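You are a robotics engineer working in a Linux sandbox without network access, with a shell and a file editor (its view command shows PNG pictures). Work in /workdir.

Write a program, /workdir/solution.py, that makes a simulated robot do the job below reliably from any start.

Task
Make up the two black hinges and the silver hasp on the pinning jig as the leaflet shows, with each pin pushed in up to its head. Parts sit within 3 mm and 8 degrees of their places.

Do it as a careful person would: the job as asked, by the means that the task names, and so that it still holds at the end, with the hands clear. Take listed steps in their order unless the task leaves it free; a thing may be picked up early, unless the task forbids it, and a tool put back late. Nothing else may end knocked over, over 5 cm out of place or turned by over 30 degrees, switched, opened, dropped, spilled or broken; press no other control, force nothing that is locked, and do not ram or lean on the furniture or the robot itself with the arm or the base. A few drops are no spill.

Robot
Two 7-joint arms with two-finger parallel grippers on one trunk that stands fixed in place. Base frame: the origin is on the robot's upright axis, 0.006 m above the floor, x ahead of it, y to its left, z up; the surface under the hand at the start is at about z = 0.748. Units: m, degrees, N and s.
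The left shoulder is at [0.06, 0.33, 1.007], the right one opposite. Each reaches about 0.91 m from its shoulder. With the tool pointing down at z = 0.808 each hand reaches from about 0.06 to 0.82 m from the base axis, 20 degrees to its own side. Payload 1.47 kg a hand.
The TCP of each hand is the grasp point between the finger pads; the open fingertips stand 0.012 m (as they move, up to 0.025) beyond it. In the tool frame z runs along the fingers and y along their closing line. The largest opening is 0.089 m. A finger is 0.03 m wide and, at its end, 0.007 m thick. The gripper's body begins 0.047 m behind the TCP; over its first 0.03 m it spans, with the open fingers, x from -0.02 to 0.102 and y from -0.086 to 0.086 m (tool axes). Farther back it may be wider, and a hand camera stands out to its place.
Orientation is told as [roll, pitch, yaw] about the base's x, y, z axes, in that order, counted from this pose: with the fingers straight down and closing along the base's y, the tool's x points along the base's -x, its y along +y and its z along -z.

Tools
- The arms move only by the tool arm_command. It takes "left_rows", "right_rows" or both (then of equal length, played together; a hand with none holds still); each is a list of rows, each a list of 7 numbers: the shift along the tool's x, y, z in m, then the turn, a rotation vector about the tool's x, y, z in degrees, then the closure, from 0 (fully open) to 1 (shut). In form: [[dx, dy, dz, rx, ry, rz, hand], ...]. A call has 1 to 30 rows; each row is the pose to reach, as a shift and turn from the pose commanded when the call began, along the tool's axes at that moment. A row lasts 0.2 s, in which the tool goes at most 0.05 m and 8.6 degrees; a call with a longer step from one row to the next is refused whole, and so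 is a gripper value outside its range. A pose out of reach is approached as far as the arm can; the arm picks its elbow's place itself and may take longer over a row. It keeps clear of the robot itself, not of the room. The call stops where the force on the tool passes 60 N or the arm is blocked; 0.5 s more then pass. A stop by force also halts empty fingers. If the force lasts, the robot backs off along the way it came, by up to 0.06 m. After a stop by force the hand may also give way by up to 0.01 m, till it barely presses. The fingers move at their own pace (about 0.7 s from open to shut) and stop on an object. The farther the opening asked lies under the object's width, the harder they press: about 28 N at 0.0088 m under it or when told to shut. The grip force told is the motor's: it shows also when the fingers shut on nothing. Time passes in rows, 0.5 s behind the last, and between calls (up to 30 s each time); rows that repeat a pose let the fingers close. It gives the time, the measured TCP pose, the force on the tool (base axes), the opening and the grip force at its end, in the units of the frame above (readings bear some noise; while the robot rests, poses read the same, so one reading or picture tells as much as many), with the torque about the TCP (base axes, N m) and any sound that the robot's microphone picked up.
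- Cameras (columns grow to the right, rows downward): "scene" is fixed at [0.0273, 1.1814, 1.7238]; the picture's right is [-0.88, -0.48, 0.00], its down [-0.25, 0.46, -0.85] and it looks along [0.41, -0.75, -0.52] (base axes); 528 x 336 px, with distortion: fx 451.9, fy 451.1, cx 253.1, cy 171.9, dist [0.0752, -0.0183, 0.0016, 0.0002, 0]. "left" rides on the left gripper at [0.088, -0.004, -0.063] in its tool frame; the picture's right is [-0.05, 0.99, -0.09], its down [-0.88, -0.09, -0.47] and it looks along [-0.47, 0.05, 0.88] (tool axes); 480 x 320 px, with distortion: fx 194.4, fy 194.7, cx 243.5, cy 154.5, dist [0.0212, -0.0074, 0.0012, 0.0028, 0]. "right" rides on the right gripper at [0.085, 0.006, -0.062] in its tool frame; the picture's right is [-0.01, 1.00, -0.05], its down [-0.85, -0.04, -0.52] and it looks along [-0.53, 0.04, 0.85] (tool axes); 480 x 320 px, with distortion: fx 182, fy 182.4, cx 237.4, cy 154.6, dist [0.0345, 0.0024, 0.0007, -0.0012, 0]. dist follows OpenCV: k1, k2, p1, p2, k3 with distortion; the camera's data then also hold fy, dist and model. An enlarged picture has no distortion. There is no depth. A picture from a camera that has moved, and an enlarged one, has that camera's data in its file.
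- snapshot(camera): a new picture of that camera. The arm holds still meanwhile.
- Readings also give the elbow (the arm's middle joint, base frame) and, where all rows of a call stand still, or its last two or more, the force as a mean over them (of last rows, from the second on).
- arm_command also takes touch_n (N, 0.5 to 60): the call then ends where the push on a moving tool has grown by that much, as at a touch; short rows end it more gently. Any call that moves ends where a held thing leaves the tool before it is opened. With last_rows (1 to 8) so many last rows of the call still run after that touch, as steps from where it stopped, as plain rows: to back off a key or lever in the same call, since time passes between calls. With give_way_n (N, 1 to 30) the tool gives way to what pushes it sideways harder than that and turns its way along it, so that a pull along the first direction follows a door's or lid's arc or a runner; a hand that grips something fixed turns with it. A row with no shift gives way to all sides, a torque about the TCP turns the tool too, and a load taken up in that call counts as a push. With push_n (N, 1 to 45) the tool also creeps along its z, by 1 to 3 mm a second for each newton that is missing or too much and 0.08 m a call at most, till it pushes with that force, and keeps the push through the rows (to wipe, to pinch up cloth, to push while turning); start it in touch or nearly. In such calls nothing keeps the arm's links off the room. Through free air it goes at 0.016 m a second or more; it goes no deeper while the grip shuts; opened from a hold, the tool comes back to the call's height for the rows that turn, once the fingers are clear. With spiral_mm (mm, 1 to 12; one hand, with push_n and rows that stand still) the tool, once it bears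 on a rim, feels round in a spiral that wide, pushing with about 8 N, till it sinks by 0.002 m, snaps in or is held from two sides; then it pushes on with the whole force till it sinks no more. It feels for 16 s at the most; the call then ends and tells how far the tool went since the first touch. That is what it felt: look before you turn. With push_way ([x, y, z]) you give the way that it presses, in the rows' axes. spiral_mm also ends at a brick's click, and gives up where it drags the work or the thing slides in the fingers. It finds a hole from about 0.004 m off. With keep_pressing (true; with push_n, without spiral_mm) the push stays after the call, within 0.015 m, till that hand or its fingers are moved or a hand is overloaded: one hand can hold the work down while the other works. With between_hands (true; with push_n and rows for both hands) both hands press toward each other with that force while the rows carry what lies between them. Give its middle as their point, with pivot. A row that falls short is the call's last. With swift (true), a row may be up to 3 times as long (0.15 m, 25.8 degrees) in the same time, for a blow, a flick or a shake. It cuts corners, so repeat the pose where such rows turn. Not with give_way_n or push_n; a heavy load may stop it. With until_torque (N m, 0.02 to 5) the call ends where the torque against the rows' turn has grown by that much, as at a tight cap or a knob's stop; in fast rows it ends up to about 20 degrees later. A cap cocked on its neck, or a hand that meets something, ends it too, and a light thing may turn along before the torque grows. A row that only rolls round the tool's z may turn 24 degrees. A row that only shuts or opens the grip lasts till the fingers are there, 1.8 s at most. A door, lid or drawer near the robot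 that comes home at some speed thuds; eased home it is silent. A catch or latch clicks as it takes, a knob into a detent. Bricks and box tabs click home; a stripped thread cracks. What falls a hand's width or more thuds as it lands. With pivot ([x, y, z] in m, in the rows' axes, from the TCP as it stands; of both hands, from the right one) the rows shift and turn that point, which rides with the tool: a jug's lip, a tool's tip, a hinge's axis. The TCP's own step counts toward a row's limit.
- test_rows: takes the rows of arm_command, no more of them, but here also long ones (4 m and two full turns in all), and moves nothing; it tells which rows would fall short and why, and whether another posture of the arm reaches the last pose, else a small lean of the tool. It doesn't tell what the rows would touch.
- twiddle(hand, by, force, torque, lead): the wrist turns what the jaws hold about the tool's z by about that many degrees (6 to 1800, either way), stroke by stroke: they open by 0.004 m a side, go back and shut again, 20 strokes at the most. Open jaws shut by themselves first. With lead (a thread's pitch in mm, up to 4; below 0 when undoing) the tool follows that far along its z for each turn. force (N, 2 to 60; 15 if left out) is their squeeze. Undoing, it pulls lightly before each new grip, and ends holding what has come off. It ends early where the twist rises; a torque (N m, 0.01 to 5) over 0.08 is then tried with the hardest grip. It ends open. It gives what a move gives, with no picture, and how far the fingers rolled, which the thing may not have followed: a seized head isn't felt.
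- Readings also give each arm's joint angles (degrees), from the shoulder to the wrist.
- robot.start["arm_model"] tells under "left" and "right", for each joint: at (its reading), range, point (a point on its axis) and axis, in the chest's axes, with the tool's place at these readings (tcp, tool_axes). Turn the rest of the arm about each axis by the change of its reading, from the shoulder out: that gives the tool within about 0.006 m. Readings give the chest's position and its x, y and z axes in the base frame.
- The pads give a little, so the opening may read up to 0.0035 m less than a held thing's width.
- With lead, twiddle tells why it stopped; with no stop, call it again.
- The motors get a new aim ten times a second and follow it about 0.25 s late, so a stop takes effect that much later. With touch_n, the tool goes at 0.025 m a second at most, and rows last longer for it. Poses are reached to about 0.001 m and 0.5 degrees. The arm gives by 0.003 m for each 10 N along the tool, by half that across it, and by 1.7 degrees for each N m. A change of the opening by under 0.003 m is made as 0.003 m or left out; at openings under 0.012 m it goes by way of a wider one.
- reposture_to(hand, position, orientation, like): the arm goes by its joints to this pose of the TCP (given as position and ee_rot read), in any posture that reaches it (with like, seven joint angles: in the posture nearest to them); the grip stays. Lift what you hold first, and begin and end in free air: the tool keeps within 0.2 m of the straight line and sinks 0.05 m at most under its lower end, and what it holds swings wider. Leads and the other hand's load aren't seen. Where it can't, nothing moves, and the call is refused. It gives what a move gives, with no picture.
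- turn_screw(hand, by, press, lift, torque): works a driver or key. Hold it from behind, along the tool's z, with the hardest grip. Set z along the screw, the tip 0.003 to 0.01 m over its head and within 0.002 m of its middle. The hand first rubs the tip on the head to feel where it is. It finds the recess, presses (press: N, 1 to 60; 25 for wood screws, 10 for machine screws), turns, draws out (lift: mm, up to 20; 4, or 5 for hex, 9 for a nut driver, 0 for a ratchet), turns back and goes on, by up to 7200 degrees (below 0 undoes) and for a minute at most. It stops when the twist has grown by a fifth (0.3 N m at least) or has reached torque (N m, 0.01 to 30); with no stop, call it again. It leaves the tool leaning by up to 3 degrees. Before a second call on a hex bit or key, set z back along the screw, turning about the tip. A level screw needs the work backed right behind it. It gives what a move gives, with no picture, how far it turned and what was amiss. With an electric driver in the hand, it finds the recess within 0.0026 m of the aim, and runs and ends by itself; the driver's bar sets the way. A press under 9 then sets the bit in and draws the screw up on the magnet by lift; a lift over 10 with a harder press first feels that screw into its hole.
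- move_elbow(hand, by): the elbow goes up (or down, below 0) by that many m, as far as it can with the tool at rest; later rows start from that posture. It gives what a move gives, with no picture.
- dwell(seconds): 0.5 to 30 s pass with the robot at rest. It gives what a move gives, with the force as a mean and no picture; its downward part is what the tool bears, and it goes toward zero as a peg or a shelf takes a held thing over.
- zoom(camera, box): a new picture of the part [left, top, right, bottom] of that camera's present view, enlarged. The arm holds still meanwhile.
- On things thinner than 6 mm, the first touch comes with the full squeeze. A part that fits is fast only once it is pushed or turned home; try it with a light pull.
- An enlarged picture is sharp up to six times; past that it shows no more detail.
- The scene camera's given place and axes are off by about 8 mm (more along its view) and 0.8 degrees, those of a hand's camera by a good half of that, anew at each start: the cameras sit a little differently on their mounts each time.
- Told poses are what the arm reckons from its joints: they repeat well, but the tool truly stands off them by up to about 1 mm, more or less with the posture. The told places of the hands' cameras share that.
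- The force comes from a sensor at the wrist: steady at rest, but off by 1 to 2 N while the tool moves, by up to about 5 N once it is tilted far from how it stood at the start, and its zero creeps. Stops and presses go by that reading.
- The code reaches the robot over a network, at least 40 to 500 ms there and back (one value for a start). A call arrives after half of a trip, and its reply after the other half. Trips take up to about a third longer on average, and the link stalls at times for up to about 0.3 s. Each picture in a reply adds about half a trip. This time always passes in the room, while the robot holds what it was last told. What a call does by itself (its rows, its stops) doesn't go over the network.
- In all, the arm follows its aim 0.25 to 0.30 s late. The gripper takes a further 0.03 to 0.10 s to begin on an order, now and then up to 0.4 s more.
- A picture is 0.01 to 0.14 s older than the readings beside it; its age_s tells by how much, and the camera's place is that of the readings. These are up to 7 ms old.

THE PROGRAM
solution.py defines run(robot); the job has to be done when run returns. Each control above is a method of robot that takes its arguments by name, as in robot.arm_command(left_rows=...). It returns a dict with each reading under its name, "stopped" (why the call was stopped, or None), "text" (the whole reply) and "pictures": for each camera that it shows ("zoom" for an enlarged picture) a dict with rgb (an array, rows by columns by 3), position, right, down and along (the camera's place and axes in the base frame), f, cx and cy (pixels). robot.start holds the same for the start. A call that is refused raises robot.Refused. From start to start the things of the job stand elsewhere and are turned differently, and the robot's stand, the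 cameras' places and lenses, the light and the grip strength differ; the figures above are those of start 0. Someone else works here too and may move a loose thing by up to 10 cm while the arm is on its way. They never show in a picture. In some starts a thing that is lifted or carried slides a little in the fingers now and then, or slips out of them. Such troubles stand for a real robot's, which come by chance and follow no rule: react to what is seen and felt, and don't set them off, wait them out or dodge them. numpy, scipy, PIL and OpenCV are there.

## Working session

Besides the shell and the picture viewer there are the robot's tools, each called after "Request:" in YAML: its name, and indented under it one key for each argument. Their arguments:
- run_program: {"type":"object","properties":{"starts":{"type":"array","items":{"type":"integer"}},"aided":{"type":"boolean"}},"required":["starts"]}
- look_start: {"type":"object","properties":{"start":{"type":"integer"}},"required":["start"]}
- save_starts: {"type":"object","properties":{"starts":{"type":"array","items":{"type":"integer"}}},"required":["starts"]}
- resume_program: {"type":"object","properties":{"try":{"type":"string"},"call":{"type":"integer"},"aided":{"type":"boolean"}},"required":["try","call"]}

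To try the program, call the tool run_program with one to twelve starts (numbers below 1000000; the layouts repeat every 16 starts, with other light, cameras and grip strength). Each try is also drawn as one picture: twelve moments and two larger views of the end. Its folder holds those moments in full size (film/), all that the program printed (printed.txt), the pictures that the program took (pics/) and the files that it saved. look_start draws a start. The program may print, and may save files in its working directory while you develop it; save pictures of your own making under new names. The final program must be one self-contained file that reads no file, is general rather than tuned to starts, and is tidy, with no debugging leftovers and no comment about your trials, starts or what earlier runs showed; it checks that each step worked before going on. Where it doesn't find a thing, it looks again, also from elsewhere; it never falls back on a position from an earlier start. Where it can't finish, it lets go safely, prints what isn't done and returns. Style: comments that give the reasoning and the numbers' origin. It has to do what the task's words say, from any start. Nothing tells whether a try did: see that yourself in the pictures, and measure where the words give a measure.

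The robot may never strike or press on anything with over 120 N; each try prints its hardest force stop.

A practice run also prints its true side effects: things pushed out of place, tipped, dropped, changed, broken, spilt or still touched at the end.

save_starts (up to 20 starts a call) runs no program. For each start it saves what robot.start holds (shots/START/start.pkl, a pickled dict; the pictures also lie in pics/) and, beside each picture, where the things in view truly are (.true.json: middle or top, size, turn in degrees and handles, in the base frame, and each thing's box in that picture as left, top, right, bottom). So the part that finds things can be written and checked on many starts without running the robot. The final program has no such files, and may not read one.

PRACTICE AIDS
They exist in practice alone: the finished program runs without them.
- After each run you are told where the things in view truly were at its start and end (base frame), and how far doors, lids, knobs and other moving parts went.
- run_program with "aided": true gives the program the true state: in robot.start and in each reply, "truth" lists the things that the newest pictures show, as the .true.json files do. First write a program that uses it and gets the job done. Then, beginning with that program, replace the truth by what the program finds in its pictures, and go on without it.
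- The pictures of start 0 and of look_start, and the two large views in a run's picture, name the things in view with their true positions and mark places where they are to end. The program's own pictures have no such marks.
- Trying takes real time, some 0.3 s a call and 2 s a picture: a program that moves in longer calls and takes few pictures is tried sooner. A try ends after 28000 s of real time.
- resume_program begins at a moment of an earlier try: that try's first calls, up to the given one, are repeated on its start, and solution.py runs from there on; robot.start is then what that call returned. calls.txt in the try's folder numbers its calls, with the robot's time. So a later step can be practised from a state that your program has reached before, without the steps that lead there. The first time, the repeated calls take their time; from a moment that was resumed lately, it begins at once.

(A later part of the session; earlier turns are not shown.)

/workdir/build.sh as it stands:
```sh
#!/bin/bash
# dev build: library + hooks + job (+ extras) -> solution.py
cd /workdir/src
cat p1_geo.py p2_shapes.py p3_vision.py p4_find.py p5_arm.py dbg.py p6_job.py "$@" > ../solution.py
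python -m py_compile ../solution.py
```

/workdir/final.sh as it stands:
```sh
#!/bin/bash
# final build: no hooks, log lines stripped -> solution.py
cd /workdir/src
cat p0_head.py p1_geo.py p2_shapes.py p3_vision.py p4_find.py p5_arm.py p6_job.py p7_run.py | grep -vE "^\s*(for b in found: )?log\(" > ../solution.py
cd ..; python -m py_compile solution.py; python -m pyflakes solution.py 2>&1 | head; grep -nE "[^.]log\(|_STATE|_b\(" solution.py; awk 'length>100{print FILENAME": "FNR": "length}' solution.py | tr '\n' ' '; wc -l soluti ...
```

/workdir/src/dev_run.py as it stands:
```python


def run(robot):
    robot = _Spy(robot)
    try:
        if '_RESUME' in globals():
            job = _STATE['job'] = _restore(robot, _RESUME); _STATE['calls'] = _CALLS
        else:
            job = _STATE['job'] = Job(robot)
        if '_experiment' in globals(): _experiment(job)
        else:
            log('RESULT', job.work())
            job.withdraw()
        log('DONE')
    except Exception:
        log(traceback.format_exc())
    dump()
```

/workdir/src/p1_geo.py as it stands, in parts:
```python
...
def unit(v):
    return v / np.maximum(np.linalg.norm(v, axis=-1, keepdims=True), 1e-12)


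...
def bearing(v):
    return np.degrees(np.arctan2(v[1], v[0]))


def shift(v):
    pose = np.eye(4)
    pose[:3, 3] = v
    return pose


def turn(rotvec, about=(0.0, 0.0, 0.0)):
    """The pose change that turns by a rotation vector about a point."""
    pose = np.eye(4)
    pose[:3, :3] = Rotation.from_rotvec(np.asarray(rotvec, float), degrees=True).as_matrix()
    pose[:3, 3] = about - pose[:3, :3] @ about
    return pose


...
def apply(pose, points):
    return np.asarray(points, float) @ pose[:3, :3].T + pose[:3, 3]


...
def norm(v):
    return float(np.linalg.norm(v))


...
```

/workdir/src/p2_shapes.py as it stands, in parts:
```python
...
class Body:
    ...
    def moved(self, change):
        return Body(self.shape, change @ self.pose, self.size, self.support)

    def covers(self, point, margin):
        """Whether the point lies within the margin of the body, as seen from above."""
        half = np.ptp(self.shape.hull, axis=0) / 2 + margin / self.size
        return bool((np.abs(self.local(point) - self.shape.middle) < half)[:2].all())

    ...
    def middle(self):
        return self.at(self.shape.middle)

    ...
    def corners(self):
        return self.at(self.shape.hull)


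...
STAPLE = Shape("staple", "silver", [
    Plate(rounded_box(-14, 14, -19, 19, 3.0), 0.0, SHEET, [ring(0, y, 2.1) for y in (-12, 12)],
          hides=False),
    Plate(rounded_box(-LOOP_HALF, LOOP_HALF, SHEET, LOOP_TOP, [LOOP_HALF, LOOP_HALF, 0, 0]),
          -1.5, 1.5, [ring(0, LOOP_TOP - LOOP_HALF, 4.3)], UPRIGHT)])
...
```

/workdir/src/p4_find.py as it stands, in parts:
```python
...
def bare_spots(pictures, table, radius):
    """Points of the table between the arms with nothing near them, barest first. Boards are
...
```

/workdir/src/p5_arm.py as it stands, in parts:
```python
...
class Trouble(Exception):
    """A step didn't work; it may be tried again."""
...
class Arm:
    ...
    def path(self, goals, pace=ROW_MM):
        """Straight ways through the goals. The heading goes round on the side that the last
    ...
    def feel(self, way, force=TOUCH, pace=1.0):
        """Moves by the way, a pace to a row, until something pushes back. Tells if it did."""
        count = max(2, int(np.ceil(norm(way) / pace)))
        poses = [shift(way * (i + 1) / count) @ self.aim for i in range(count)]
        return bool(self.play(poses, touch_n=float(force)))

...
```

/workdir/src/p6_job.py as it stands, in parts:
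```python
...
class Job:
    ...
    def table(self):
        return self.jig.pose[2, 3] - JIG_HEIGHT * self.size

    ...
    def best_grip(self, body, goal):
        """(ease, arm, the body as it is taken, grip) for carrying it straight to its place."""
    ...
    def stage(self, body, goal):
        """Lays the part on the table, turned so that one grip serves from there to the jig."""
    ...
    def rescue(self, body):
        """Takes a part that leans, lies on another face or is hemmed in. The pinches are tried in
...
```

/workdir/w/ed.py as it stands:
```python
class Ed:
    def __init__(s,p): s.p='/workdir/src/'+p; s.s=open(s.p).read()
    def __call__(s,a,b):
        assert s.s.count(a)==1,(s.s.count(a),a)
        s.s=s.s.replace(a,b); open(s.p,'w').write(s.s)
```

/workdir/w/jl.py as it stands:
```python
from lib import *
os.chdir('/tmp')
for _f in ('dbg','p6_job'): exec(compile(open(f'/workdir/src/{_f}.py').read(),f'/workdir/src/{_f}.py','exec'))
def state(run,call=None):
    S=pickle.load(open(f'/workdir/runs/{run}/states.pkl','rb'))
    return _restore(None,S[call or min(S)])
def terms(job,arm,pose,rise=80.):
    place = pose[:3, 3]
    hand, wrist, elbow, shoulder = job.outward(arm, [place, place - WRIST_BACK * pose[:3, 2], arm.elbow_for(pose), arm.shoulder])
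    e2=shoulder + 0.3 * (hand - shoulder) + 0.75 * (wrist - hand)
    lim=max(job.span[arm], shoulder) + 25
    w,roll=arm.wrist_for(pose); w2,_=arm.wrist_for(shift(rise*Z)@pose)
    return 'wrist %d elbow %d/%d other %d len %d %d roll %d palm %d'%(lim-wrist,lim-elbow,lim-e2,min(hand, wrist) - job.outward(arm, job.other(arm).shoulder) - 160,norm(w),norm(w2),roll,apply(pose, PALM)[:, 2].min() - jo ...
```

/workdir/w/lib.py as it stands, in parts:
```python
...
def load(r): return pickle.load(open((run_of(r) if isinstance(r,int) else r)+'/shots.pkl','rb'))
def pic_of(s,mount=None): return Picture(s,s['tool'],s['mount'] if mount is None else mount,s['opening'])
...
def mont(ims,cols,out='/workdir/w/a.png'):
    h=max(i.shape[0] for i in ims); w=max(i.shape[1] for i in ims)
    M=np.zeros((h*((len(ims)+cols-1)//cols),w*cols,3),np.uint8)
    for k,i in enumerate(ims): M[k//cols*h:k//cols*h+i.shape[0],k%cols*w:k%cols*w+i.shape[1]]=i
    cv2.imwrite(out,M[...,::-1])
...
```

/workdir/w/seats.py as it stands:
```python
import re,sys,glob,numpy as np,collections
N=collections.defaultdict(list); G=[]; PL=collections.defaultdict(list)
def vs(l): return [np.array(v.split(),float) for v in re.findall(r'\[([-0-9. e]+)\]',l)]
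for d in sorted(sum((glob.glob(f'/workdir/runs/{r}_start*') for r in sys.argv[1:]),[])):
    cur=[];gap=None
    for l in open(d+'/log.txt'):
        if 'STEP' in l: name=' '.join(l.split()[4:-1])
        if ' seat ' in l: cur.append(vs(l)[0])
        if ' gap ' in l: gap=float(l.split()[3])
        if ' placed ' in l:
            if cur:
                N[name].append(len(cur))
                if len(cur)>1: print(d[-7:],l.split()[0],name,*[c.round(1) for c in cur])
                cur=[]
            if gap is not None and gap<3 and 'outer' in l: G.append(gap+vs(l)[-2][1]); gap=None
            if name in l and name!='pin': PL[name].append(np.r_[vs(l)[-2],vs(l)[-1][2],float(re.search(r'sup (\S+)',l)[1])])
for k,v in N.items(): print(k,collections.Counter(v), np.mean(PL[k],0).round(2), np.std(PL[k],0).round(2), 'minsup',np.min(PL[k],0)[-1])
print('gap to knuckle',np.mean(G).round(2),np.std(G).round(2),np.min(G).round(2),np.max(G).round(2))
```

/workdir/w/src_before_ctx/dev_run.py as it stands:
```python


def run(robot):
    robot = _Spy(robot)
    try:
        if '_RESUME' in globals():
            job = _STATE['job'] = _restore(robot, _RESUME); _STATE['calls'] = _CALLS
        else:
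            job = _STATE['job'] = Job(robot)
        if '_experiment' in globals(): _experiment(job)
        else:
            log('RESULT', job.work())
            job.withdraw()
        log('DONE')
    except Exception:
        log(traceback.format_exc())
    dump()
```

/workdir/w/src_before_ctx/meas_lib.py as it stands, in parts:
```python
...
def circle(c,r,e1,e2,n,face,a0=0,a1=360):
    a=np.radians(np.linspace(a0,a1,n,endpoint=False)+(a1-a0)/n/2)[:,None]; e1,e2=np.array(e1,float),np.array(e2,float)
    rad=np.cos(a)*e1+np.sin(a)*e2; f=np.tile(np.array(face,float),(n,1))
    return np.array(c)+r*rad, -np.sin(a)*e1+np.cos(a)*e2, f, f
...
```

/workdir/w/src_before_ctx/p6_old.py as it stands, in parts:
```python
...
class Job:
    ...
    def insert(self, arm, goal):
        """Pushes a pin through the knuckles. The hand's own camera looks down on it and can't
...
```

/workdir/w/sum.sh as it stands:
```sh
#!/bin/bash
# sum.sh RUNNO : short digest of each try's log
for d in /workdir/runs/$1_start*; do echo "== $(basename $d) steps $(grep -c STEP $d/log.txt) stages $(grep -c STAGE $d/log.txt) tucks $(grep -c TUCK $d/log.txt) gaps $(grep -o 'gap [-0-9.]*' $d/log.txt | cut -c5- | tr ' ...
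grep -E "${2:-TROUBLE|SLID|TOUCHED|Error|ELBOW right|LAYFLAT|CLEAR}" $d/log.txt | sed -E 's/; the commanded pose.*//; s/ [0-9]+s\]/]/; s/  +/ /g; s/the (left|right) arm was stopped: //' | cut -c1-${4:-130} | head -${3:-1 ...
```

```bash
cd /workdir && python - <<'E'
import sys,re; sys.path.insert(0,'w')
from ed import Ed
e=Ed('p4_find.py')
e('''Boards are
    brighter than the table and redder; its own blotches are too, but they are small."""''','''Boards are
    redder than the table; its own blotches are too, but they are small. Brightness counts for
    little, since the light falls unevenly."""''')
e('''    odd = np.where(shown, np.linalg.norm(cv2.GaussianBlur(colours, (0, 0), 2.5), axis=2), 9.0)
''','''    colours = cv2.GaussianBlur(colours, (0, 0), 4.0) * [0.3, 1.0, 1.0]
    odd = np.where(shown, np.linalg.norm(colours, axis=2), 9.0)
''')
e("odd.min() + 0.1]]","odd.min() + 0.075]]")
e=Ed('p6_job.py')
e('''        """Slides a part that no pinch gets at towards the robot, under the shut fingers' tips."""
        plans = []
''','''        """Slides a part that no pinch gets at under the shut fingers' tips: away from the jig if
        it lies close to it, else towards the middle of the bare table."""
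        way, plans = -self.ahead, []
        if self.spots and not self.jig.covers(body.middle, 60.0):
            way = unit((np.mean(self.spots, axis=0) - body.middle) * [1, 1, 0])
''')
e("point = body.middle + self.jig.pose[:3, :3] @ [aside, beyond, 0]","point = body.middle + aside * np.cross(Z, way) - beyond * way")
e("arm.feel(-25 * self.ahead, force=8.0, pace=3.0)","arm.feel(25 * way, force=8.0, pace=3.0)")
E
cd w; cat > t79f.py <<'E'
from lib import *
M=pickle.load(open('mos.pkl','rb')); ims=[]
disc = cv2.getStructuringElement(cv2.MORPH_ELLIPSE, (33,33))
for r,m in M.items():
    if r[:3] not in ('037','040','045'): continue
    odd=np.where(m['shown'],np.linalg.norm(cv2.GaussianBlur(m['c'],(0,0),4)*[.3,1,1],axis=2),9.)
    odd=cv2.dilate(odd,disc,borderValue=9.)[::8,::8]; ok=(odd<odd.min()+.075)&m['free']
    rgb=m['rgb'].copy()
    for i,j in zip(*np.nonzero(ok)): cv2.circle(rgb,(int(8*j),int(8*i)),1,(255,255,255),-1)
    ims.append(cv2.resize(np.ascontiguousarray(rgb.transpose(1,0,2)[::-1,::-1]),None,fx=1.7,fy=1.7))
mont(ims,4)
E
python t79f.py
```

```text
(no output)
```

View /workdir/w/a.png

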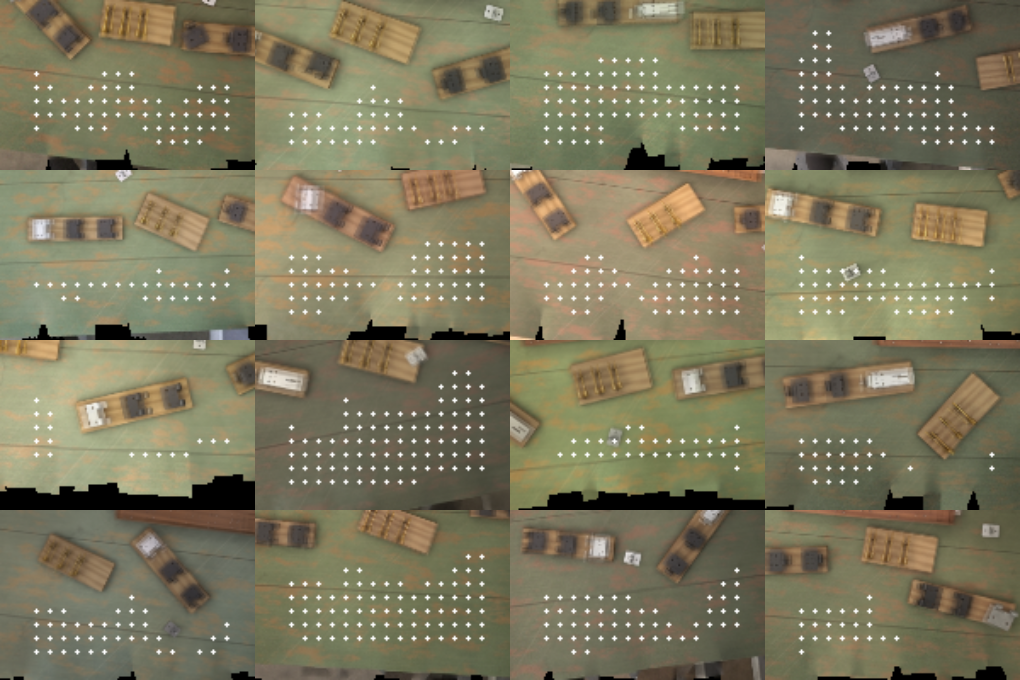

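```bash
cd /workdir/w; cat > t80.py <<'E'
from jl import *
class Got(Exception): pass
def pick(self,arm,body,grip,width=None): raise Got
Job.pick=pick
def drag(self,body): raise Trouble('drag')
Job.drag=drag
rng=np.random.default_rng(int(sys.argv[1]))
D=[d for d in sorted(glob.glob('/workdir/runs/0[34]*_start*')) if os.path.basename(d)[:3] in ('037','040','045')]
for d in D[int(sys.argv[1])::2]:
    r=os.path.basename(d); job=state(r); P=[pic_of(s) for s in load(d) if s['tag']=='survey'][:8]
    job.spots=[s for s in bare_spots(P,job.table,65.) if not any(b.covers(s,85.) for b in job.loose if b.shape is not STAPLE)]
    out=[]; t=time.time(); n=0
    for b in [b for b in job.loose if b.support>.7]:
        goals=[g for g in job.goals if g.shape is b.shape]
        for k in range(3):
            goal=goals[rng.integers(len(goals))]; c=b; keep=job.loose
            if k:
                for _ in range(30):
                    c=b.moved(shift(apply(turn(rng.uniform(0,360)*Z),rng.uniform(30,100)*X))@turn(rng.uniform(0,360)*Z,b.middle))
                    c=c.moved(shift((job.table-c.corners[:,2].min())*Z))
                    if not any(o.covers(c.middle,40.) for o in [job.jig]+[o for o in keep if o is not b]): break
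                job.loose=[o for o in keep if o is not b]+[c]
            n+=1
            if job.best_grip(c,goal)[0]<2:
                try: job.stage(c,goal)
                except Got: pass
                except Missed:
                    try: job.rescue(c)
                    except Got: out.append((k,b.shape.name[:9],c.middle[:2].round().tolist(),round(bearing(c.pose[:3,0])),'rescue'))
                    except Trouble: out.append((k,b.shape.name[:9],c.middle[:2].round().tolist(),round(bearing(c.pose[:3,0])),'DRAG'))
            job.loose=keep
    print(r[-2:],n,'%.0fs'%(time.time()-t),[round(float(v)) for v in job.span.values()],*out,flush=True)
E
(timeout 560 python t80.py 0 > o0.txt 2>&1 & timeout 560 python t80.py 1 > o1.txt 2>&1; wait); cat o0.txt o1.txt | sort
```

```text
64 30 10s [373, 358]
65 30 9s [393, 376]
66 30 7s [255, 535] (2, 'hasp stra', [691.0, -96.0], -162, 'rescue')
67 30 23s [386, 298]
68 30 3s [193, 491]
69 30 10s [201, 593] (1, 'hasp stra', [719.0, -501.0], -51, 'rescue')
70 30 4s [396, 403] (1, 'hasp stra', [586.0, -509.0], 80, 'rescue')
71 30 4s [256, 573]
72 33 10s [358, 477] (1, 'pin', [799.0, 278.0], 7, 'rescue') (1, 'pin', [784.0, 325.0], 12, 'rescue')
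73 30 19s [353, 542] (1, 'inner hin', [556.0, 480.0], -76, 'rescue') (2, 'inner hin', [701.0, 533.0], -133, 'rescue')
74 30 5s [409, 417]
75 30 2s [255, 568]
76 27 3s [261, 493]
77 30 10s [406, 409]
78 30 11s [340, 322]
79 30 11s [468, 243] (2, 'inner hin', [656.0, 227.0], 164, 'rescue')
```

```bash
cd /workdir && ./build.sh dev_run.py
```

```text
(no output)
```

Request:
run_program:
  starts: [95,90,80,81,82,83,84,85]

```text
start 95: the program ran to its end; ended at 1228 s after 703 calls; force stops 0; side effects: none; picture: runs/046_start95/film.png
truly, at the start (base frame, m): outer hinge leaf middle [0.48, -0.161, 0.731], turned 76.0 degrees; inner hinge leaf middle [0.582, 0.182, 0.73], turned 92.0 degrees; long hinge pin middle [0.615, 0.046, 0.728], turned -100.0 degrees; outer hinge leaf middle [0.5, -0.079, 0.731], turned 76.0 degrees; inner hinge leaf middle [0.58, 0.262, 0.73], turned 92.0 degrees; long hinge pin middle [0.609, 0.009, 0.728], turned -100.0 degrees; outer hasp leaf middle [0.455, -0.25, 0.731], turned -26.0 degrees; slotted hasp strap middle [0.576, 0.368, 0.73], turned 92.0 degrees; long hinge pin middle [0.603, -0.027, 0.728], turned -100.0 degrees; trunk staple middle [0.65, -0.233, 0.717], turned 177.0 degrees; outer leaf board middle [0.479, -0.162, 0.715], turned 76.0 degrees; inner leaf board middle [0.579, 0.285, 0.714], turned 92.0 degrees; pin board middle [0.606, -0.018, 0.716], turned -100.0 degrees
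truly, at the end (base frame, m): outer hinge leaf middle [0.714, 0.101, 0.742], turned -93.0 degrees; inner hinge leaf middle [0.72, 0.181, 0.742], turned -97.0 degrees; long hinge pin middle [0.706, 0.083, 0.742], turned -93.0 degrees; outer hinge leaf middle [0.724, 0.217, 0.742], turned -93.0 degrees; inner hinge leaf middle [0.711, 0.065, 0.742], turned -97.0 degrees; long hinge pin middle [0.696, -0.033, 0.742], turned -94.0 degrees; outer hasp leaf middle [0.704, -0.015, 0.742], turned -93.0 degrees; slotted hasp strap middle [0.698, -0.078, 0.742], turned -96.0 degrees; long hinge pin middle [0.716, 0.2, 0.742], turned -94.0 degrees; trunk staple middle [0.696, -0.104, 0.746], turned -95.0 degrees; inner leaf board middle [0.579, 0.285, 0.714], turned 92.0 degrees; outer leaf board middle [0.479, -0.162, 0.715], turned 76.0 degrees; pin board middle [0.606, -0.018, 0.716], turned -99.0 degrees; large thumb nut middle [0.545, 0.642, 0.72], turned -110.0 degrees; leaflet middle [0.866, -0.013, 0.828], turned -91.0 degrees

start 90: the program ran to its end; ended at 929 s after 676 calls; force stops 0; side effects: none; picture: runs/046_start90/film.png
truly, at the start (base frame, m): outer hinge leaf middle [0.616, -0.228, 0.872], turned -81.0 degrees; inner hinge leaf middle [0.626, 0.46, 0.874], turned -126.0 degrees; long hinge pin middle [0.595, 0.124, 0.869], turned -76.0 degrees; outer hinge leaf middle [0.631, -0.321, 0.872], turned -81.0 degrees; inner hinge leaf middle [0.574, 0.388, 0.874], turned -126.0 degrees; long hinge pin middle [0.604, 0.087, 0.869], turned -76.0 degrees; outer hasp leaf middle [0.6, -0.134, 0.872], turned -81.0 degrees; slotted hasp strap middle [0.506, 0.293, 0.874], turned -126.0 degrees; long hinge pin middle [0.613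, 0.049, 0.869], turned -76.0 degrees; trunk staple middle [0.47, 0.052, 0.857], turned 75.0 degrees; pin board middle [0.612, 0.059, 0.857], turned -76.0 degrees; outer leaf board middle [0.615, -0.226, 0.855], turned -81.0 degrees; inner leaf board middle [0.56, 0.368, 0.856], turned -126.0 degrees
truly, at the end (base frame, m): outer hinge leaf middle [0.714, 0.227, 0.882], turned -82.0 degrees; inner hinge leaf middle [0.731, 0.075, 0.882], turned -84.0 degrees; long hinge pin middle [0.724, 0.093, 0.882], turned -82.0 degrees; outer hinge leaf middle [0.727, 0.112, 0.882], turned -82.0 degrees; inner hinge leaf middle [0.718, 0.19, 0.882], turned -84.0 degrees; long hinge pin middle [0.71, 0.208, 0.882], turned -82.0 degrees; outer hasp leaf middle [0.741, -0.003, 0.882], turned -82.0 degrees; slotted hasp strap middle [0.748, -0.066, 0.882], turned -84.0 degrees; long hinge pin middle [0.737, -0.022, 0.882], turned -82.0 degrees; trunk staple middle [0.75, -0.091, 0.885], turned 97.0 degrees; inner leaf board middle [0.56, 0.368, 0.856], turned -126.0 degrees; outer leaf board middle [0.615, -0.226, 0.855], turned -81.0 degrees; pin board middle [0.612, 0.059, 0.857], turned -76.0 degrees

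start 80: the program ran to its end; ended at 953 s after 646 calls; force stops 0; side effects: none; picture: runs/046_start80/film.png
truly, at the start (base frame, m): outer hinge leaf middle [0.67, 0.193, 0.776], turned -136.0 degrees; inner hinge leaf middle [0.617, -0.156, 0.775], turned -155.0 degrees; long hinge pin middle [0.655, 0.038, 0.773], turned -97.0 degrees; outer hinge leaf middle [0.608, 0.134, 0.776], turned -136.0 degrees; inner hinge leaf middle [0.606, -0.257, 0.775], turned -95.0 degrees; long hinge pin middle [0.65, 0.002, 0.773], turned -97.0 degrees; outer hasp leaf middle [0.731, 0.253, 0.776], turned -136.0 degrees; slotted hasp strap middle [0.596, -0.377, 0.775], turned -95.0 degrees; long hinge pin middle [0.646, -0.035, 0.773], turned -97.0 degrees; trunk staple middle [0.71, -0.199, 0.762], turned -113.0 degrees; inner leaf board middle [0.604, -0.283, 0.758], turned -95.0 degrees; pin board middle [0.648, -0.025, 0.761], turned -97.0 degrees; outer leaf board middle [0.671, 0.195, 0.759], turned -136.0 degrees
truly, at the end (base frame, m): outer hinge leaf middle [0.791, -0.019, 0.789], turned -95.0 degrees; inner hinge leaf middle [0.801, 0.067, 0.789], turned -98.0 degrees; long hinge pin middle [0.782, -0.038, 0.789], turned -96.0 degrees; outer hinge leaf middle [0.806, 0.107, 0.789], turned -95.0 degrees; inner hinge leaf middle [0.787, -0.059, 0.789], turned -99.0 degrees; long hinge pin middle [0.767, -0.163, 0.789], turned -96.0 degrees; outer hasp leaf middle [0.776, -0.144, 0.789], turned -95.0 degrees; slotted hasp strap middle [0.768, -0.212, 0.789], turned -97.0 degrees; long hinge pin middle [0.797, 0.088, 0.789], turned -95.0 degrees; trunk staple middle [0.764, -0.24, 0.793], turned -98.0 degrees; inner leaf board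 middle [0.604, -0.283, 0.758], turned -95.0 degrees; outer leaf board middle [0.671, 0.195, 0.759], turned -136.0 degrees; pin board middle [0.648, -0.026, 0.761], turned -97.0 degrees; large thumb nut middle [0.706, 0.593, 0.765], turned -116.0 degrees

start 81: the program ran to its end; ended at 1042 s after 618 calls; force stops 0; side effects: none; picture: runs/046_start81/film.png
truly, at the start (base frame, m): outer hinge leaf middle [0.568, 0.228, 0.854], turned -111.0 degrees; inner hinge leaf middle [0.509, -0.164, 0.854], turned -74.0 degrees; long hinge pin middle [0.647, 0.086, 0.85], turned -110.0 degrees; outer hinge leaf middle [0.546, 0.139, 0.854], turned 159.0 degrees; inner hinge leaf middle [0.534, -0.252, 0.854], turned -74.0 degrees; long hinge pin middle [0.632, 0.046, 0.85], turned -110.0 degrees; outer hasp leaf middle [0.599, 0.312, 0.854], turned -111.0 degrees; slotted hasp strap middle [0.567, -0.369, 0.854], turned -74.0 degrees; long hinge pin middle [0.618, 0.005, 0.85], turned -110.0 degrees; trunk staple middle [0.666, -0.265, 0.837], turned -16.0 degrees; inner leaf board middle [0.541, -0.277, 0.835], turned -74.0 degrees; outer leaf board middle [0.568, 0.23, 0.836], turned -111.0 degrees; pin board middle [0.623, 0.015, 0.837], turned -110.0 degrees
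truly, at the end (base frame, m): outer hinge leaf middle [0.766, 0.144, 0.864], turned -93.0 degrees; inner hinge leaf middle [0.762, 0.105, 0.864], turned -97.0 degrees; long hinge pin middle [0.747, 0.001, 0.864], turned -94.0 degrees; outer hinge leaf middle [0.755, 0.02, 0.864], turned -93.0 degrees; inner hinge leaf middle [0.752, -0.019, 0.864], turned -97.0 degrees; long hinge pin middle [0.737, -0.122, 0.864], turned -93.0 degrees; outer hasp leaf middle [0.745, -0.103, 0.864], turned -93.0 degrees; slotted hasp strap middle [0.739, -0.17, 0.864], turned -96.0 degrees; long hinge pin middle [0.758, 0.125, 0.864], turned -93.0 degrees; trunk staple middle [0.736, -0.198, 0.868], turned -95.0 degrees; outer leaf board middle [0.568, 0.23, 0.836], turned -111.0 degrees; inner leaf board middle [0.541, -0.277, 0.835], turned -74.0 degrees; pin board middle [0.623, 0.015, 0.837], turned -110.0 degrees; guide plate middle [0.719, 0.602, 0.851], turned 32.0 degrees; leaflet middle [0.927, -0.138, 0.976], turned -99.0 degrees; back stop middle [0.682, 0.661, 0.851], turned -148.0 degrees

start 82: the program ran to its end; ended at 1009 s after 722 calls; force stops 0; side effects: none; picture: runs/046_start82/film.png
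truly, at the start (base frame, m): outer hinge leaf middle [0.562, -0.491, 0.856], turned -111.0 degrees; inner hinge leaf middle [0.667, 0.15, 0.855], turned -88.0 degrees; long hinge pin middle [0.623, -0.149, 0.853], turned -89.0 degrees; outer hinge leaf middle [0.529, -0.578, 0.856], turned -111.0 degrees; inner hinge leaf middle [0.67, 0.066, 0.855], turned -88.0 degrees; long hinge pin middle [0.624, -0.192, 0.853], turned -89.0 degrees; outer hasp leaf middle [0.595, -0.405, 0.856], turned -111.0 degrees; slotted hasp strap middle [0.673, -0.046, 0.855], turned -88.0 degrees; long hinge pin middle [0.625, -0.234, 0.853], turned -89.0 degrees; trunk staple middle [0.673, -0.563, 0.84], turned -71.0 degrees; inner leaf board middle [0.67, 0.042, 0.838], turned -88.0 degrees; pin board middle [0.626, -0.223, 0.84], turned -89.0 degrees
truly, at the end (base frame, m): outer hinge leaf middle [0.784, -0.068, 0.866], turned -95.0 degrees; inner hinge leaf middle [0.765, -0.223, 0.866], turned -98.0 degrees; long hinge pin middle [0.747, -0.32, 0.866], turned -96.0 degrees; outer hinge leaf middle [0.77, -0.185, 0.866], turned -95.0 degrees; inner hinge leaf middle [0.779, -0.105, 0.866], turned -99.0 degrees; long hinge pin middle [0.761, -0.203, 0.866], turned -95.0 degrees; outer hasp leaf middle [0.756, -0.303, 0.866], turned -95.0 degrees; slotted hasp strap middle [0.747, -0.366, 0.866], turned -98.0 degrees; long hinge pin middle [0.775, -0.086, 0.866], turned -96.0 degrees; trunk staple middle [0.744, -0.392, 0.869], turned -97.0 degrees; large thumb nut middle [0.612, 0.384, 0.845], turned -115.0 degrees; outer leaf board middle [0.563, -0.489, 0.839], turned -111.0 degrees; large thumb nut middle [0.636, 0.435, 0.845], turned -115.0 degrees; pin board middle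 [0.625, -0.223, 0.84], turned -89.0 degrees; back stop middle [0.705, 0.431, 0.854], turned -115.0 degrees; plate board middle [0.705, 0.431, 0.838], turned -115.0 degrees

start 83: the program ran to its end; ended at 1080 s after 759 calls; force stops 0; side effects: none; picture: runs/046_start83/film.png
truly, at the start (base frame, m): outer hinge leaf middle [0.751, 0.209, 0.702], turned -102.0 degrees; inner hinge leaf middle [0.65, -0.156, 0.704], turned 103.0 degrees; long hinge pin middle [0.55, -0.343, 0.701], turned 100.0 degrees; outer hinge leaf middle [0.734, 0.128, 0.702], turned -102.0 degrees; inner hinge leaf middle [0.634, -0.087, 0.704], turned 103.0 degrees; long hinge pin middle [0.544, -0.309, 0.701], turned 100.0 degrees; outer hasp leaf middle [0.768, 0.291, 0.702], turned -102.0 degrees; slotted hasp strap middle [0.613, 0.006, 0.704], turned 103.0 degrees; long hinge pin middle [0.538, -0.274, 0.701], turned 100.0 degrees; trunk staple middle [0.525, 0.047, 0.69], turned -61.0 degrees; pin board middle [0.538, -0.283, 0.69], turned 100.0 degrees; outer leaf board middle [0.752, 0.211, 0.687], turned -102.0 degrees; inner leaf board middle [0.63, -0.066, 0.688], turned 103.0 degrees; large thumb nut middle [0.703, 0.456, 0.693], turned -115.0 degrees; large thumb nut middle [0.725, 0.501, 0.693], turned -115.0 degrees; back stop middle [0.786, 0.496, 0.701], turned -115.0 degrees
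truly, at the end (base frame, m): outer hinge leaf middle [0.789, -0.057, 0.713], turned -94.0 degrees; inner hinge leaf middle [0.796, 0.016, 0.713], turned -96.0 degrees; long hinge pin middle [0.792, 0.034, 0.713], turned -94.0 degrees; outer hinge leaf middle [0.799, 0.051, 0.713], turned -94.0 degrees; inner hinge leaf middle [0.786, -0.092, 0.713], turned -97.0 degrees; long hinge pin middle [0.771, -0.182, 0.713], turned -93.0 degrees; outer hasp leaf middle [0.779, -0.165, 0.713], turned -94.0 degrees; slotted hasp strap middle [0.773, -0.224, 0.713], turned -96.0 degrees; long hinge pin middle [0.782, -0.074, 0.713], turned -94.0 degrees; trunk staple middle [0.77, -0.248, 0.716], turned -96.0 degrees; pin board middle [0.538, -0.283, 0.69], turned 100.0 degrees; outer leaf board middle [0.752, 0.211, 0.687], turned -102.0 degrees; large thumb nut middle [0.703, 0.456, 0.693], turned -115.0 degrees; large thumb nut middle [0.725, 0.501, 0.693], turned -115.0 degrees; back stop middle [0.786, 0.496, 0.701], turned -115.0 degrees; plate board middle [0.786, 0.496, 0.688], turned -115.0 degrees

start 84: the program ran to its end; ended at 783 s after 577 calls; force stops 0; side effects: none; picture: runs/046_start84/film.png
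truly, at the start (base frame, m): outer hinge leaf middle [0.558, 0.119, 0.757], turned -89.0 degrees; inner hinge leaf middle [0.6, -0.251, 0.759], turned -107.0 degrees; long hinge pin middle [0.598, -0.049, 0.756], turned -114.0 degrees; outer hinge leaf middle [0.56, 0.043, 0.757], turned -89.0 degrees; inner hinge leaf middle [0.577, -0.326, 0.759], turned -107.0 degrees; long hinge pin middle [0.584, -0.081, 0.756], turned -114.0 degrees; outer hasp leaf middle [0.557, 0.194, 0.757], turned -89.0 degrees; slotted hasp strap middle [0.548, -0.425, 0.759], turned -107.0 degrees; long hinge pin middle [0.57, -0.113, 0.756], turned -114.0 degrees; trunk staple middle [0.688, 0.008, 0.744], turned 36.0 degrees; outer leaf board middle [0.558, 0.12, 0.742], turned -89.0 degrees; pin board middle [0.575, -0.105, 0.745], turned -114.0 degrees; inner leaf board middle [0.571, -0.347, 0.743], turned -107.0 degrees
truly, at the end (base frame, m): outer hinge leaf middle [0.75, 0.016, 0.766], turned -86.0 degrees; inner hinge leaf middle [0.754, -0.115, 0.766], turned -89.0 degrees; long hinge pin middle [0.752, -0.199, 0.765], turned -87.0 degrees; outer hinge leaf middle [0.754, -0.083, 0.766], turned -86.0 degrees; inner hinge leaf middle [0.751, -0.015, 0.766], turned -90.0 degrees; long hinge pin middle [0.749, -0.1, 0.766], turned -86.0 degrees; outer hasp leaf middle [0.757, -0.183, 0.766], turned -86.0 degrees; slotted hasp strap middle [0.759, -0.237, 0.766], turned -89.0 degrees; long hinge pin middle [0.745, 0.0, 0.766], turned -86.0 degrees; trunk staple middle [0.759, -0.26, 0.769], turned 91.0 degrees; inner leaf board middle [0.571, -0.347, 0.743], turned -107.0 degrees; spacer sleeve middle [0.637, 0.44, 0.751], turned -46.0 degrees; large thumb nut middle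 [0.671, 0.405, 0.749], turned -46.0 degrees; back stop middle [0.696, 0.462, 0.757], turned -46.0 degrees; plate board middle [0.696, 0.462, 0.743], turned -46.0 degrees; guide plate middle [0.739, 0.504, 0.757], turned 134.0 degrees

start 85: the simulator could not run this start; take another
```

```bash
cd /workdir && w/sum.sh 046 "TROUBLE|Error|RESCUE|MISSED|DRAG|CLEAR" 10; python w/seats.py 046
```

```text
== 046_start80 steps 11 stages 1 tucks 2 gaps 41.85 -0.61 41.30 -0.42 25.48 -0.49  [644 949s] RESULT None
[131] TROUBLE the inner hinge leaf isn't held squarely
== 046_start81 steps 10 stages 0 tucks 1 gaps 41.11 0.13 40.53 0.36 27.03 -0.03  [616 1037s] RESULT None
== 046_start82 steps 13 stages 1 tucks 0 gaps 25.20 -0.23 52.95 26.18 -0.52 25.20 0.06  [720 1005s] RESULT None
[131] TROUBLE stopped in row 4 (right hand): the held thing left the tool
[394] TROUBLE stopped in row 4 (right hand): the held thing left the tool
[432] TROUBLE stopped in row 2 (right hand): the held thing left the tool
== 046_start83 steps 10 stages 7 tucks 8 gaps 35.91 -0.41 35.97 -0.36 22.24 -0.41  [757 1077s] RESULT None
== 046_start84 steps 10 stages 0 tucks 1 gaps 32.59 0.26 32.61 0.28 20.32 -0.41  [575 779s] RESULT None
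== 046_start85 steps 11 stages 0 tucks 4 gaps 39.27 -0.15  
[352] TROUBLE no outer hinge leaf is to be seen
[448] TROUBLE no outer hinge leaf is to be seen
[547] TROUBLE no outer hinge leaf is to be seen
[640] TROUBLE no outer hinge leaf is to be seen
[742] TROUBLE no outer hinge leaf is to be seen
[844] TROUBLE no outer hinge leaf is to be seen
== 046_start90 steps 10 stages 2 tucks 1 gaps 24.88 -0.53 24.83 -0.17 25.47 -0.05  [674 924s] RESULT None
== 046_start95 steps 10 stages 4 tucks 1 gaps 44.74 0.21 46.86 -0.36 23.40 0.55  [701 1224s] RESULT None
start81 [518 hasp strap [-0.7  0.3  1.2] [-0.7  0.1  1.2] [-0.7  0.1  1.2] [-0.7 -0.   1.2] [-0.7 -0.2  1.2]
start82 [175 inner hinge leaf [0.2 0.1 3.5] [ 0.4 -0.3  0.9]
start85 [156 inner hinge leaf [-0.   0.3  3.7] [ 0.1  0.  -0.3]
start90 [103 staple [-0.9 -0.2  4.4] [-0.9 -0.7  4.4] [-0.6 -0.4  0.6]
staple Counter({1: 7, 3: 1}) [-0.01  0.22  0.46 -0.08  0.87] [0.38 0.45 0.73 0.09 0.03] minsup 0.82
outer hinge leaf Counter({1: 15}) [-0.36  0.22 -0.09  0.01  0.94] [0.16 0.24 0.04 0.16 0.02] minsup 0.88
inner hinge leaf Counter({1: 13, 2: 2}) [ 0.33  0.29  0.05 -0.16  0.9 ] [0.35 0.17 0.05 0.22 0.03] minsup 0.83
outer hasp leaf Counter({1: 7}) [-0.27  0.23  0.1   0.07  0.76] [0.29 0.19 0.05 0.12 0.06] minsup 0.71
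hasp strap Counter({1: 6, 5: 1}) [0.13 0.07 0.01 0.03 0.97] [0.28 0.41 0.05 0.22 0.01] minsup 0.95
gap to knuckle 0.63 0.44 -0.53 1.5
```

```bash
cd /workdir; ls runs/046_start85 runs/046_start85/pics | head -20 | tr '\n' ' '; ls runs/046_start85/pics | wc -l; grep -E "part outer|found outer|STEP|STAGE|CLEAR|size" runs/046_start85/log.txt | sed -E 's/  +/ /g; s/ tilt 0.0//g' | cut -c1-170 | head -30
```

```text
runs/046_start85: log.txt pics printed.txt solution.py states.pkl  runs/046_start85/pics: 000_left.json 000_left.png 000_right.json 000_right.png 000_scene.json 000_scene.png 006_zoom.json 006_zoom.png 008_zoom.json 008_zoom.png 011_zoom.json 011_zoom.png 584
[41 63s] size 1.041056809176696 [770.26 -96.11 767.71] -90.40223050100882
[49 79s] size 1.0439581162882787 [770.49 -98.24 767.54] -90.36324310811281
[49 79s] part outer hinge leaf [553.3 21. 762.8] yaw -116.7 sup 0.98
[49 79s] part outer hasp leaf [597.1 99.7 762.7] yaw -116.6 sup 0.98
[49 79s] part outer hasp leaf [626.2 170.9 764.2] yaw 85.2 sup 0.90
[49 79s] STEP 0 staple None
[84 153s] STEP 1 outer hinge leaf None
[91 162s] found outer hinge leaf [554.6 21.4 763.2] yaw -116.6 sup 0.98 outer hinge leaf [594.7 101.5 764.6] yaw -116.9 sup 0.91
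[91 162s] part outer hinge leaf [554.6 21.4 763.2] yaw -116.6 sup 0.98
[116 199s] STEP 2 inner hinge leaf None
[156 259s] STEP 3 pin None
[258 398s] STEP 4 outer hinge leaf None
[267 431s] found outer hasp leaf [628.6 171.6 762.7] yaw 85.5 sup 0.74
[267 431s] found outer hasp leaf [628.7 171.4 763.2] yaw 85.7 tilt 2.8 sup 0.75
[284 519s] found outer hasp leaf [628.1 170.5 764.1] yaw 85.7 sup 0.94 outer hinge leaf [594.8 101.4 764. ] yaw -116.9 sup 0.93
[284 519s] found outer hinge leaf [595. 101.2 764.3] yaw -116.9 tilt 1.5 sup 0.97 outer hasp leaf [628.2 170.5 764.1] yaw 85.7 tilt 0.4 sup 0.94
[293 578s] found outer hasp leaf [628.5 170.9 763.7] yaw 85.7 sup 0.89 outer hinge leaf [594.8 101.9 764.2] yaw -116.6 sup 0.74
[293 578s] found outer hasp leaf [628.6 170.9 763.9] yaw 85.4 tilt 1.0 sup 0.87 outer hinge leaf [594.9 101.7 755.2] yaw -116.0 tilt 177.0 sup 0.73
[311 660s] found outer hinge leaf [594.3 101.6 763.4] yaw -116.6 sup 0.96 outer hasp leaf [627.9 170.9 763.5] yaw 85.8 sup 0.82
[311 660s] found outer hinge leaf [594.4 101.6 763.4] yaw -116.6 sup 0.95 outer hasp leaf [627.8 170.9 763.8] yaw 86.0 tilt 1.2 sup 0.83
[352 836s] STEP 4 outer hinge leaf None
[362 877s] found outer hasp leaf [628.4 171. 762.8] yaw 85.6 sup 0.78
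[362 877s] found outer hasp leaf [628.4 170.8 763.1] yaw 85.5 tilt 2.1 sup 0.80
[379 962s] found outer hasp leaf [627.8 170.6 765.1] yaw 85.8 sup 0.91 outer hinge leaf [594.8 101.6 764.7] yaw -116.8 tilt 1.8 sup 0.91
[379 962s] found outer hinge leaf [594.8 101.6 764.7] yaw -116.8 tilt 1.8 sup 0.93 outer hasp leaf [627.8 170.6 765.1] yaw 85.7 tilt 0.1 sup 0.90
[388 1022s] found outer hasp leaf [628.4 170.6 763.8] yaw 85.6 sup 0.89 outer hinge leaf [594.7 101.7 764.3] yaw -116.7 sup 0.71
[388 1022s] found outer hasp leaf [628.5 170.6 763.9] yaw 85.3 tilt 1.2 sup 0.86 outer hinge leaf [594.7 101.6 755.5] yaw -116.1 tilt 177.0 sup 0.73
[407 1104s] found outer hinge leaf [594.5 101.4 763. ] yaw -116.6 sup 0.98 outer hasp leaf [628. 170.8 763.3] yaw 85.8 sup 0.83
[407 1104s] found outer hinge leaf [594.5 101.4 763.1] yaw -116.7 tilt 0.2 sup 0.98 outer hasp leaf [627.9 170.8 763.6] yaw 86.0 tilt 1.1 sup 0.84
[448 1278s] STEP 4 outer hinge leaf None
```

```bash
cd /workdir && sed -n '/^def find_jig/,$p' src/p4_find.py | sed -n '22,200p'
```

```text
    return best if best and best.support > 0.4 else None


def sightings(shape, size, picture, height, count, posture=np.eye(4)):
    """The places, at this height, where the picture looks most like the shape seen from above."""
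    step = 1.2 if shape in (PIN, STAPLE) else 1.6
    centre = shape.middle * [1, 1, 0] + (shape is not PIN) * SHEET * Z
    plane = height + centre[2] * size
    frame = np.array([[0, 0], [1, 0], [0, 1], [1, 1]]) * picture.limit
    rays = np.c_[(frame - picture.centre) / picture.f, np.ones(4)] @ picture.camera[:3, :3].T
    reach = picture.eye + rays * (plane - picture.eye[2]) / np.minimum(rays[:, 2:], -0.6)
    grid = level_grid(plane, step, *zip(reach.min(0)[:2], reach.max(0)[:2]))
    finer = step / picture.pixel_size(grid.mean((0, 1)))
    contrast = cv2.GaussianBlur(picture.contrast(shape.colour), (0, 0), 0.4 * finer)
    channels, clear = laid_flat(picture, contrast, grid)
    maps = edge_maps(np.atleast_3d(channels) / max(finer, 1.0) ** 0.5, 0.6) * (clear > 0)

    eye = apply(inverse(posture), [0.1, 0.1, 1e4])
    points, tangents = (np.vstack(part) for part in zip(
        *[piece.edges(eye, 1.0, False) for piece in shape.pieces]))
    low = np.flatnonzero((points[:, 2] < KNUCKLE + 2) | (eye[2] < 0))   # tops shift with the view
    low = low[np.linspace(0, len(low) - 1, 64).astype(int)]
    points = apply(posture, points[low] - centre) * size / step
    normals = np.cross(apply(posture, tangents[low]), Z)
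    rim, (rows, columns) = int(np.abs(points).max() * 1.5) + 1, clear.shape
    maps = np.pad(maps, [(0, 0), (rim, rim), (rim, rim)])
    best, heading = np.zeros((2, rows, columns), np.float32)
    for yaw in np.arange(0.0, 360.0, 5.0):
        score = np.zeros_like(best)
        offsets = np.round(apply(turn(yaw * Z), points)).astype(int) + rim
        for (x, y, _), way in zip(offsets, direction_index(apply(turn(yaw * Z), normals))):
            score += maps[way, y:y + rows, x:x + columns]
        heading[score > best], best = yaw, np.maximum(best, score)

    found = []
    while len(found) < count and best.max() > 0.25 * len(points):
        row, column = np.unravel_index(best.argmax(), best.shape)
        cv2.circle(best, (int(column), int(row)), int(15 / step), 0.0, -1)
        # The outlines are nearly the same end for end, so both ways round are fitted.
        tries = [Body(shape, shift(grid[row, column]) @ turn((heading[row, column] + half) * Z)
                      @ posture @ shift(-size * centre), size) for half in (0, 180)]
        tries = [fit(body, [picture], height=3.0, reach=max(3.0, 2.5 * finer)) for body in tries]
        found.append(judged(max(tries, key=lambda body: body.support), picture))
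    return found


def judged(body, picture):
    """The sighting with less support where it is cut off or has the wrong colour, and an outer
    leaf named by its brightness."""
    def sample(values, points):
        columns, rows = np.clip(picture.project(points) + 0.5, 0, picture.limit).astype(int).T
        return values[rows, columns]

    shape = body.shape
    if shape is PIN:   # beside its streak of light, head and shank are yellower than the ground
        spots = body.at([[[x, y, 0] for x in (-11, -aside, aside, 11)]
                         for y, aside in ((-9, 3.0), (-5, 3.0), (15, 1.0), (24, 1.0))])
        yellow = sample(tints(picture), spots) @ [0, 0.3, 1]
        own = yellow[1:3].max(0)
        excess = own - yellow[::3].max(0)
        coloured = excess[:2].mean() > 0.1 and excess[2:].mean() > 0.0 and own.mean() > 0.12
    else:
        spots = body.at([[shape.middle[0] + x, y, SHEET] for x in (-6, 6) for y in (-7, 7)])
        r, g, b = np.median(sample(picture.rgb, spots), axis=0) + 8
        # Seen from straight above, flat faces mirror the light: black ones are then as bright as
        # the table and silver ones 2.5 times that. From 30 degrees aside both are half as bright.
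        slant = norm(swing(picture.eye - body.middle, Z)) + 2 * min(body.tilt, 180 - body.tilt)
        brightness = np.median(sample(tints(picture), spots)[:, 0])
        silver = brightness > np.interp(slant, [5, 30], [0.4, -0.15])
        if shape in (OUTER, HASP):
            shape = HASP if silver else OUTER
        # Steel is grey but for the camera's cast; wood has about twice as much red as blue.
        coloured = r / b < 1.45 and g / b < 1.3 and silver == (shape.colour == "silver")
    shown = np.mean(sample(picture.clearance, body.corners) > 2)
    return Body(shape, body.pose, body.size,
                body.support * (0.5 + 0.5 * shown) * (1.0 if coloured else 0.7))


def distinct(bodies, least):
    """The best of each group of sightings that lie on one another, best first."""
    kept = []
    for body in sorted(bodies, key=lambda body: -body.support):
        if body.support > least and not any(body.overlaps(other) for other in kept):
            kept.append(body)
    return kept


def find_parts(pictures, size, table):
    """The parts that lie level on their rests."""
    return distinct([body for picture in pictures for shape, height in REST_HEIGHT.items()
                     for body in sightings(shape, size, picture, table + height * size, 4)], 0.55)


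def fallen_postures(shape):
    """How a part may lie after a fall: leaning on something, or on another face."""
    if shape is PIN:
        return [turn(angle * X) for angle in (-30, -15, 15, 30)]
    if shape is STAPLE:   # on its side, it rests on an edge of its plate and on its loop
        return [turn(rotvec) for rotvec in (20 * X, 20 * Y, 126 * X, 107 * Y)]
    leaning = [turn(angle * unit(np.array([x, y, 0.0]))) for angle in (17, 34)
               for x, y in itertools.product((-1, 0, 1), repeat=2) if x or y]
    # Upside down, a leaf rests on its knuckle and its far edge.
    far = max(shape.hull[:, 0], key=abs)
    over = turn((180 - np.degrees((2 * KNUCKLE - SHEET) / far)) * Y)
    return leaning + [turn(25 * axis) @ over for axis in (0 * X, X, -X, Y, -Y)]


def find_loose(pictures, shape, size, table, postures):
    """Parts of this shape at any height, from two pictures: what is sighted in one is slid along
    the line of sight until it matches the other too."""
    found = []
    heights = (0.0, 12.0, 24.0, 34.0) if len(postures) == 1 else (8.0, 28.0)
    for (first, second), posture, height in itertools.product(
            (pictures, pictures[::-1]), postures, heights):
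        for body in sightings(shape, size, first, table + height * size, 3, posture):
            if body.support > 0.4:
                sight = np.outer(spread(30.0, 1.5), unit(body.middle - first.eye))
                body = best_of(body, second, combined([np.eye(4)], sight), 1.5)
                level = fit(body, pictures)
                free = fit(fit(body, pictures, tilt=10.0), pictures, tilt=10.0, reach=3.0)
                body = unrolled(free if free.support > level.support + 0.06 else level)
                # The two views tell its height to about a centimetre, so it may seem sunk.
                sunk, back = table - body.corners[:, 2].min(), first.eye - body.middle
                if sunk < 16:
                    found.append(judged(body.moved(shift(max(sunk, 0) * back / back[2])), first))
    return distinct(found, 0.6 if shape is PIN else 0.65)   # little else has a pin's colour
```

```bash
cd /workdir/w && ls ../runs/046_start85/pics | grep png | sed -n 4,20p | tr '\n' ' '; python - <<'E'
import cv2,glob,numpy as np
F=sorted(glob.glob('/workdir/runs/046_start85/pics/*zoom.png'))[6:10]
I=[cv2.imread(f) for f in F]
cv2.imwrite('a.png',np.vstack([np.hstack(I[:2]),np.hstack(I[2:])]))
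E
```

```text
006_zoom.png 008_zoom.png 011_zoom.png 014_zoom.png 017_zoom.png 019_zoom.png 021_zoom.png 024_zoom.png 026_zoom.png 028_zoom.png 031_zoom.png 034_zoom.png 036_zoom.png 038_zoom.png 051_zoom.png 062_zoom.png 069_zoom.png 
```

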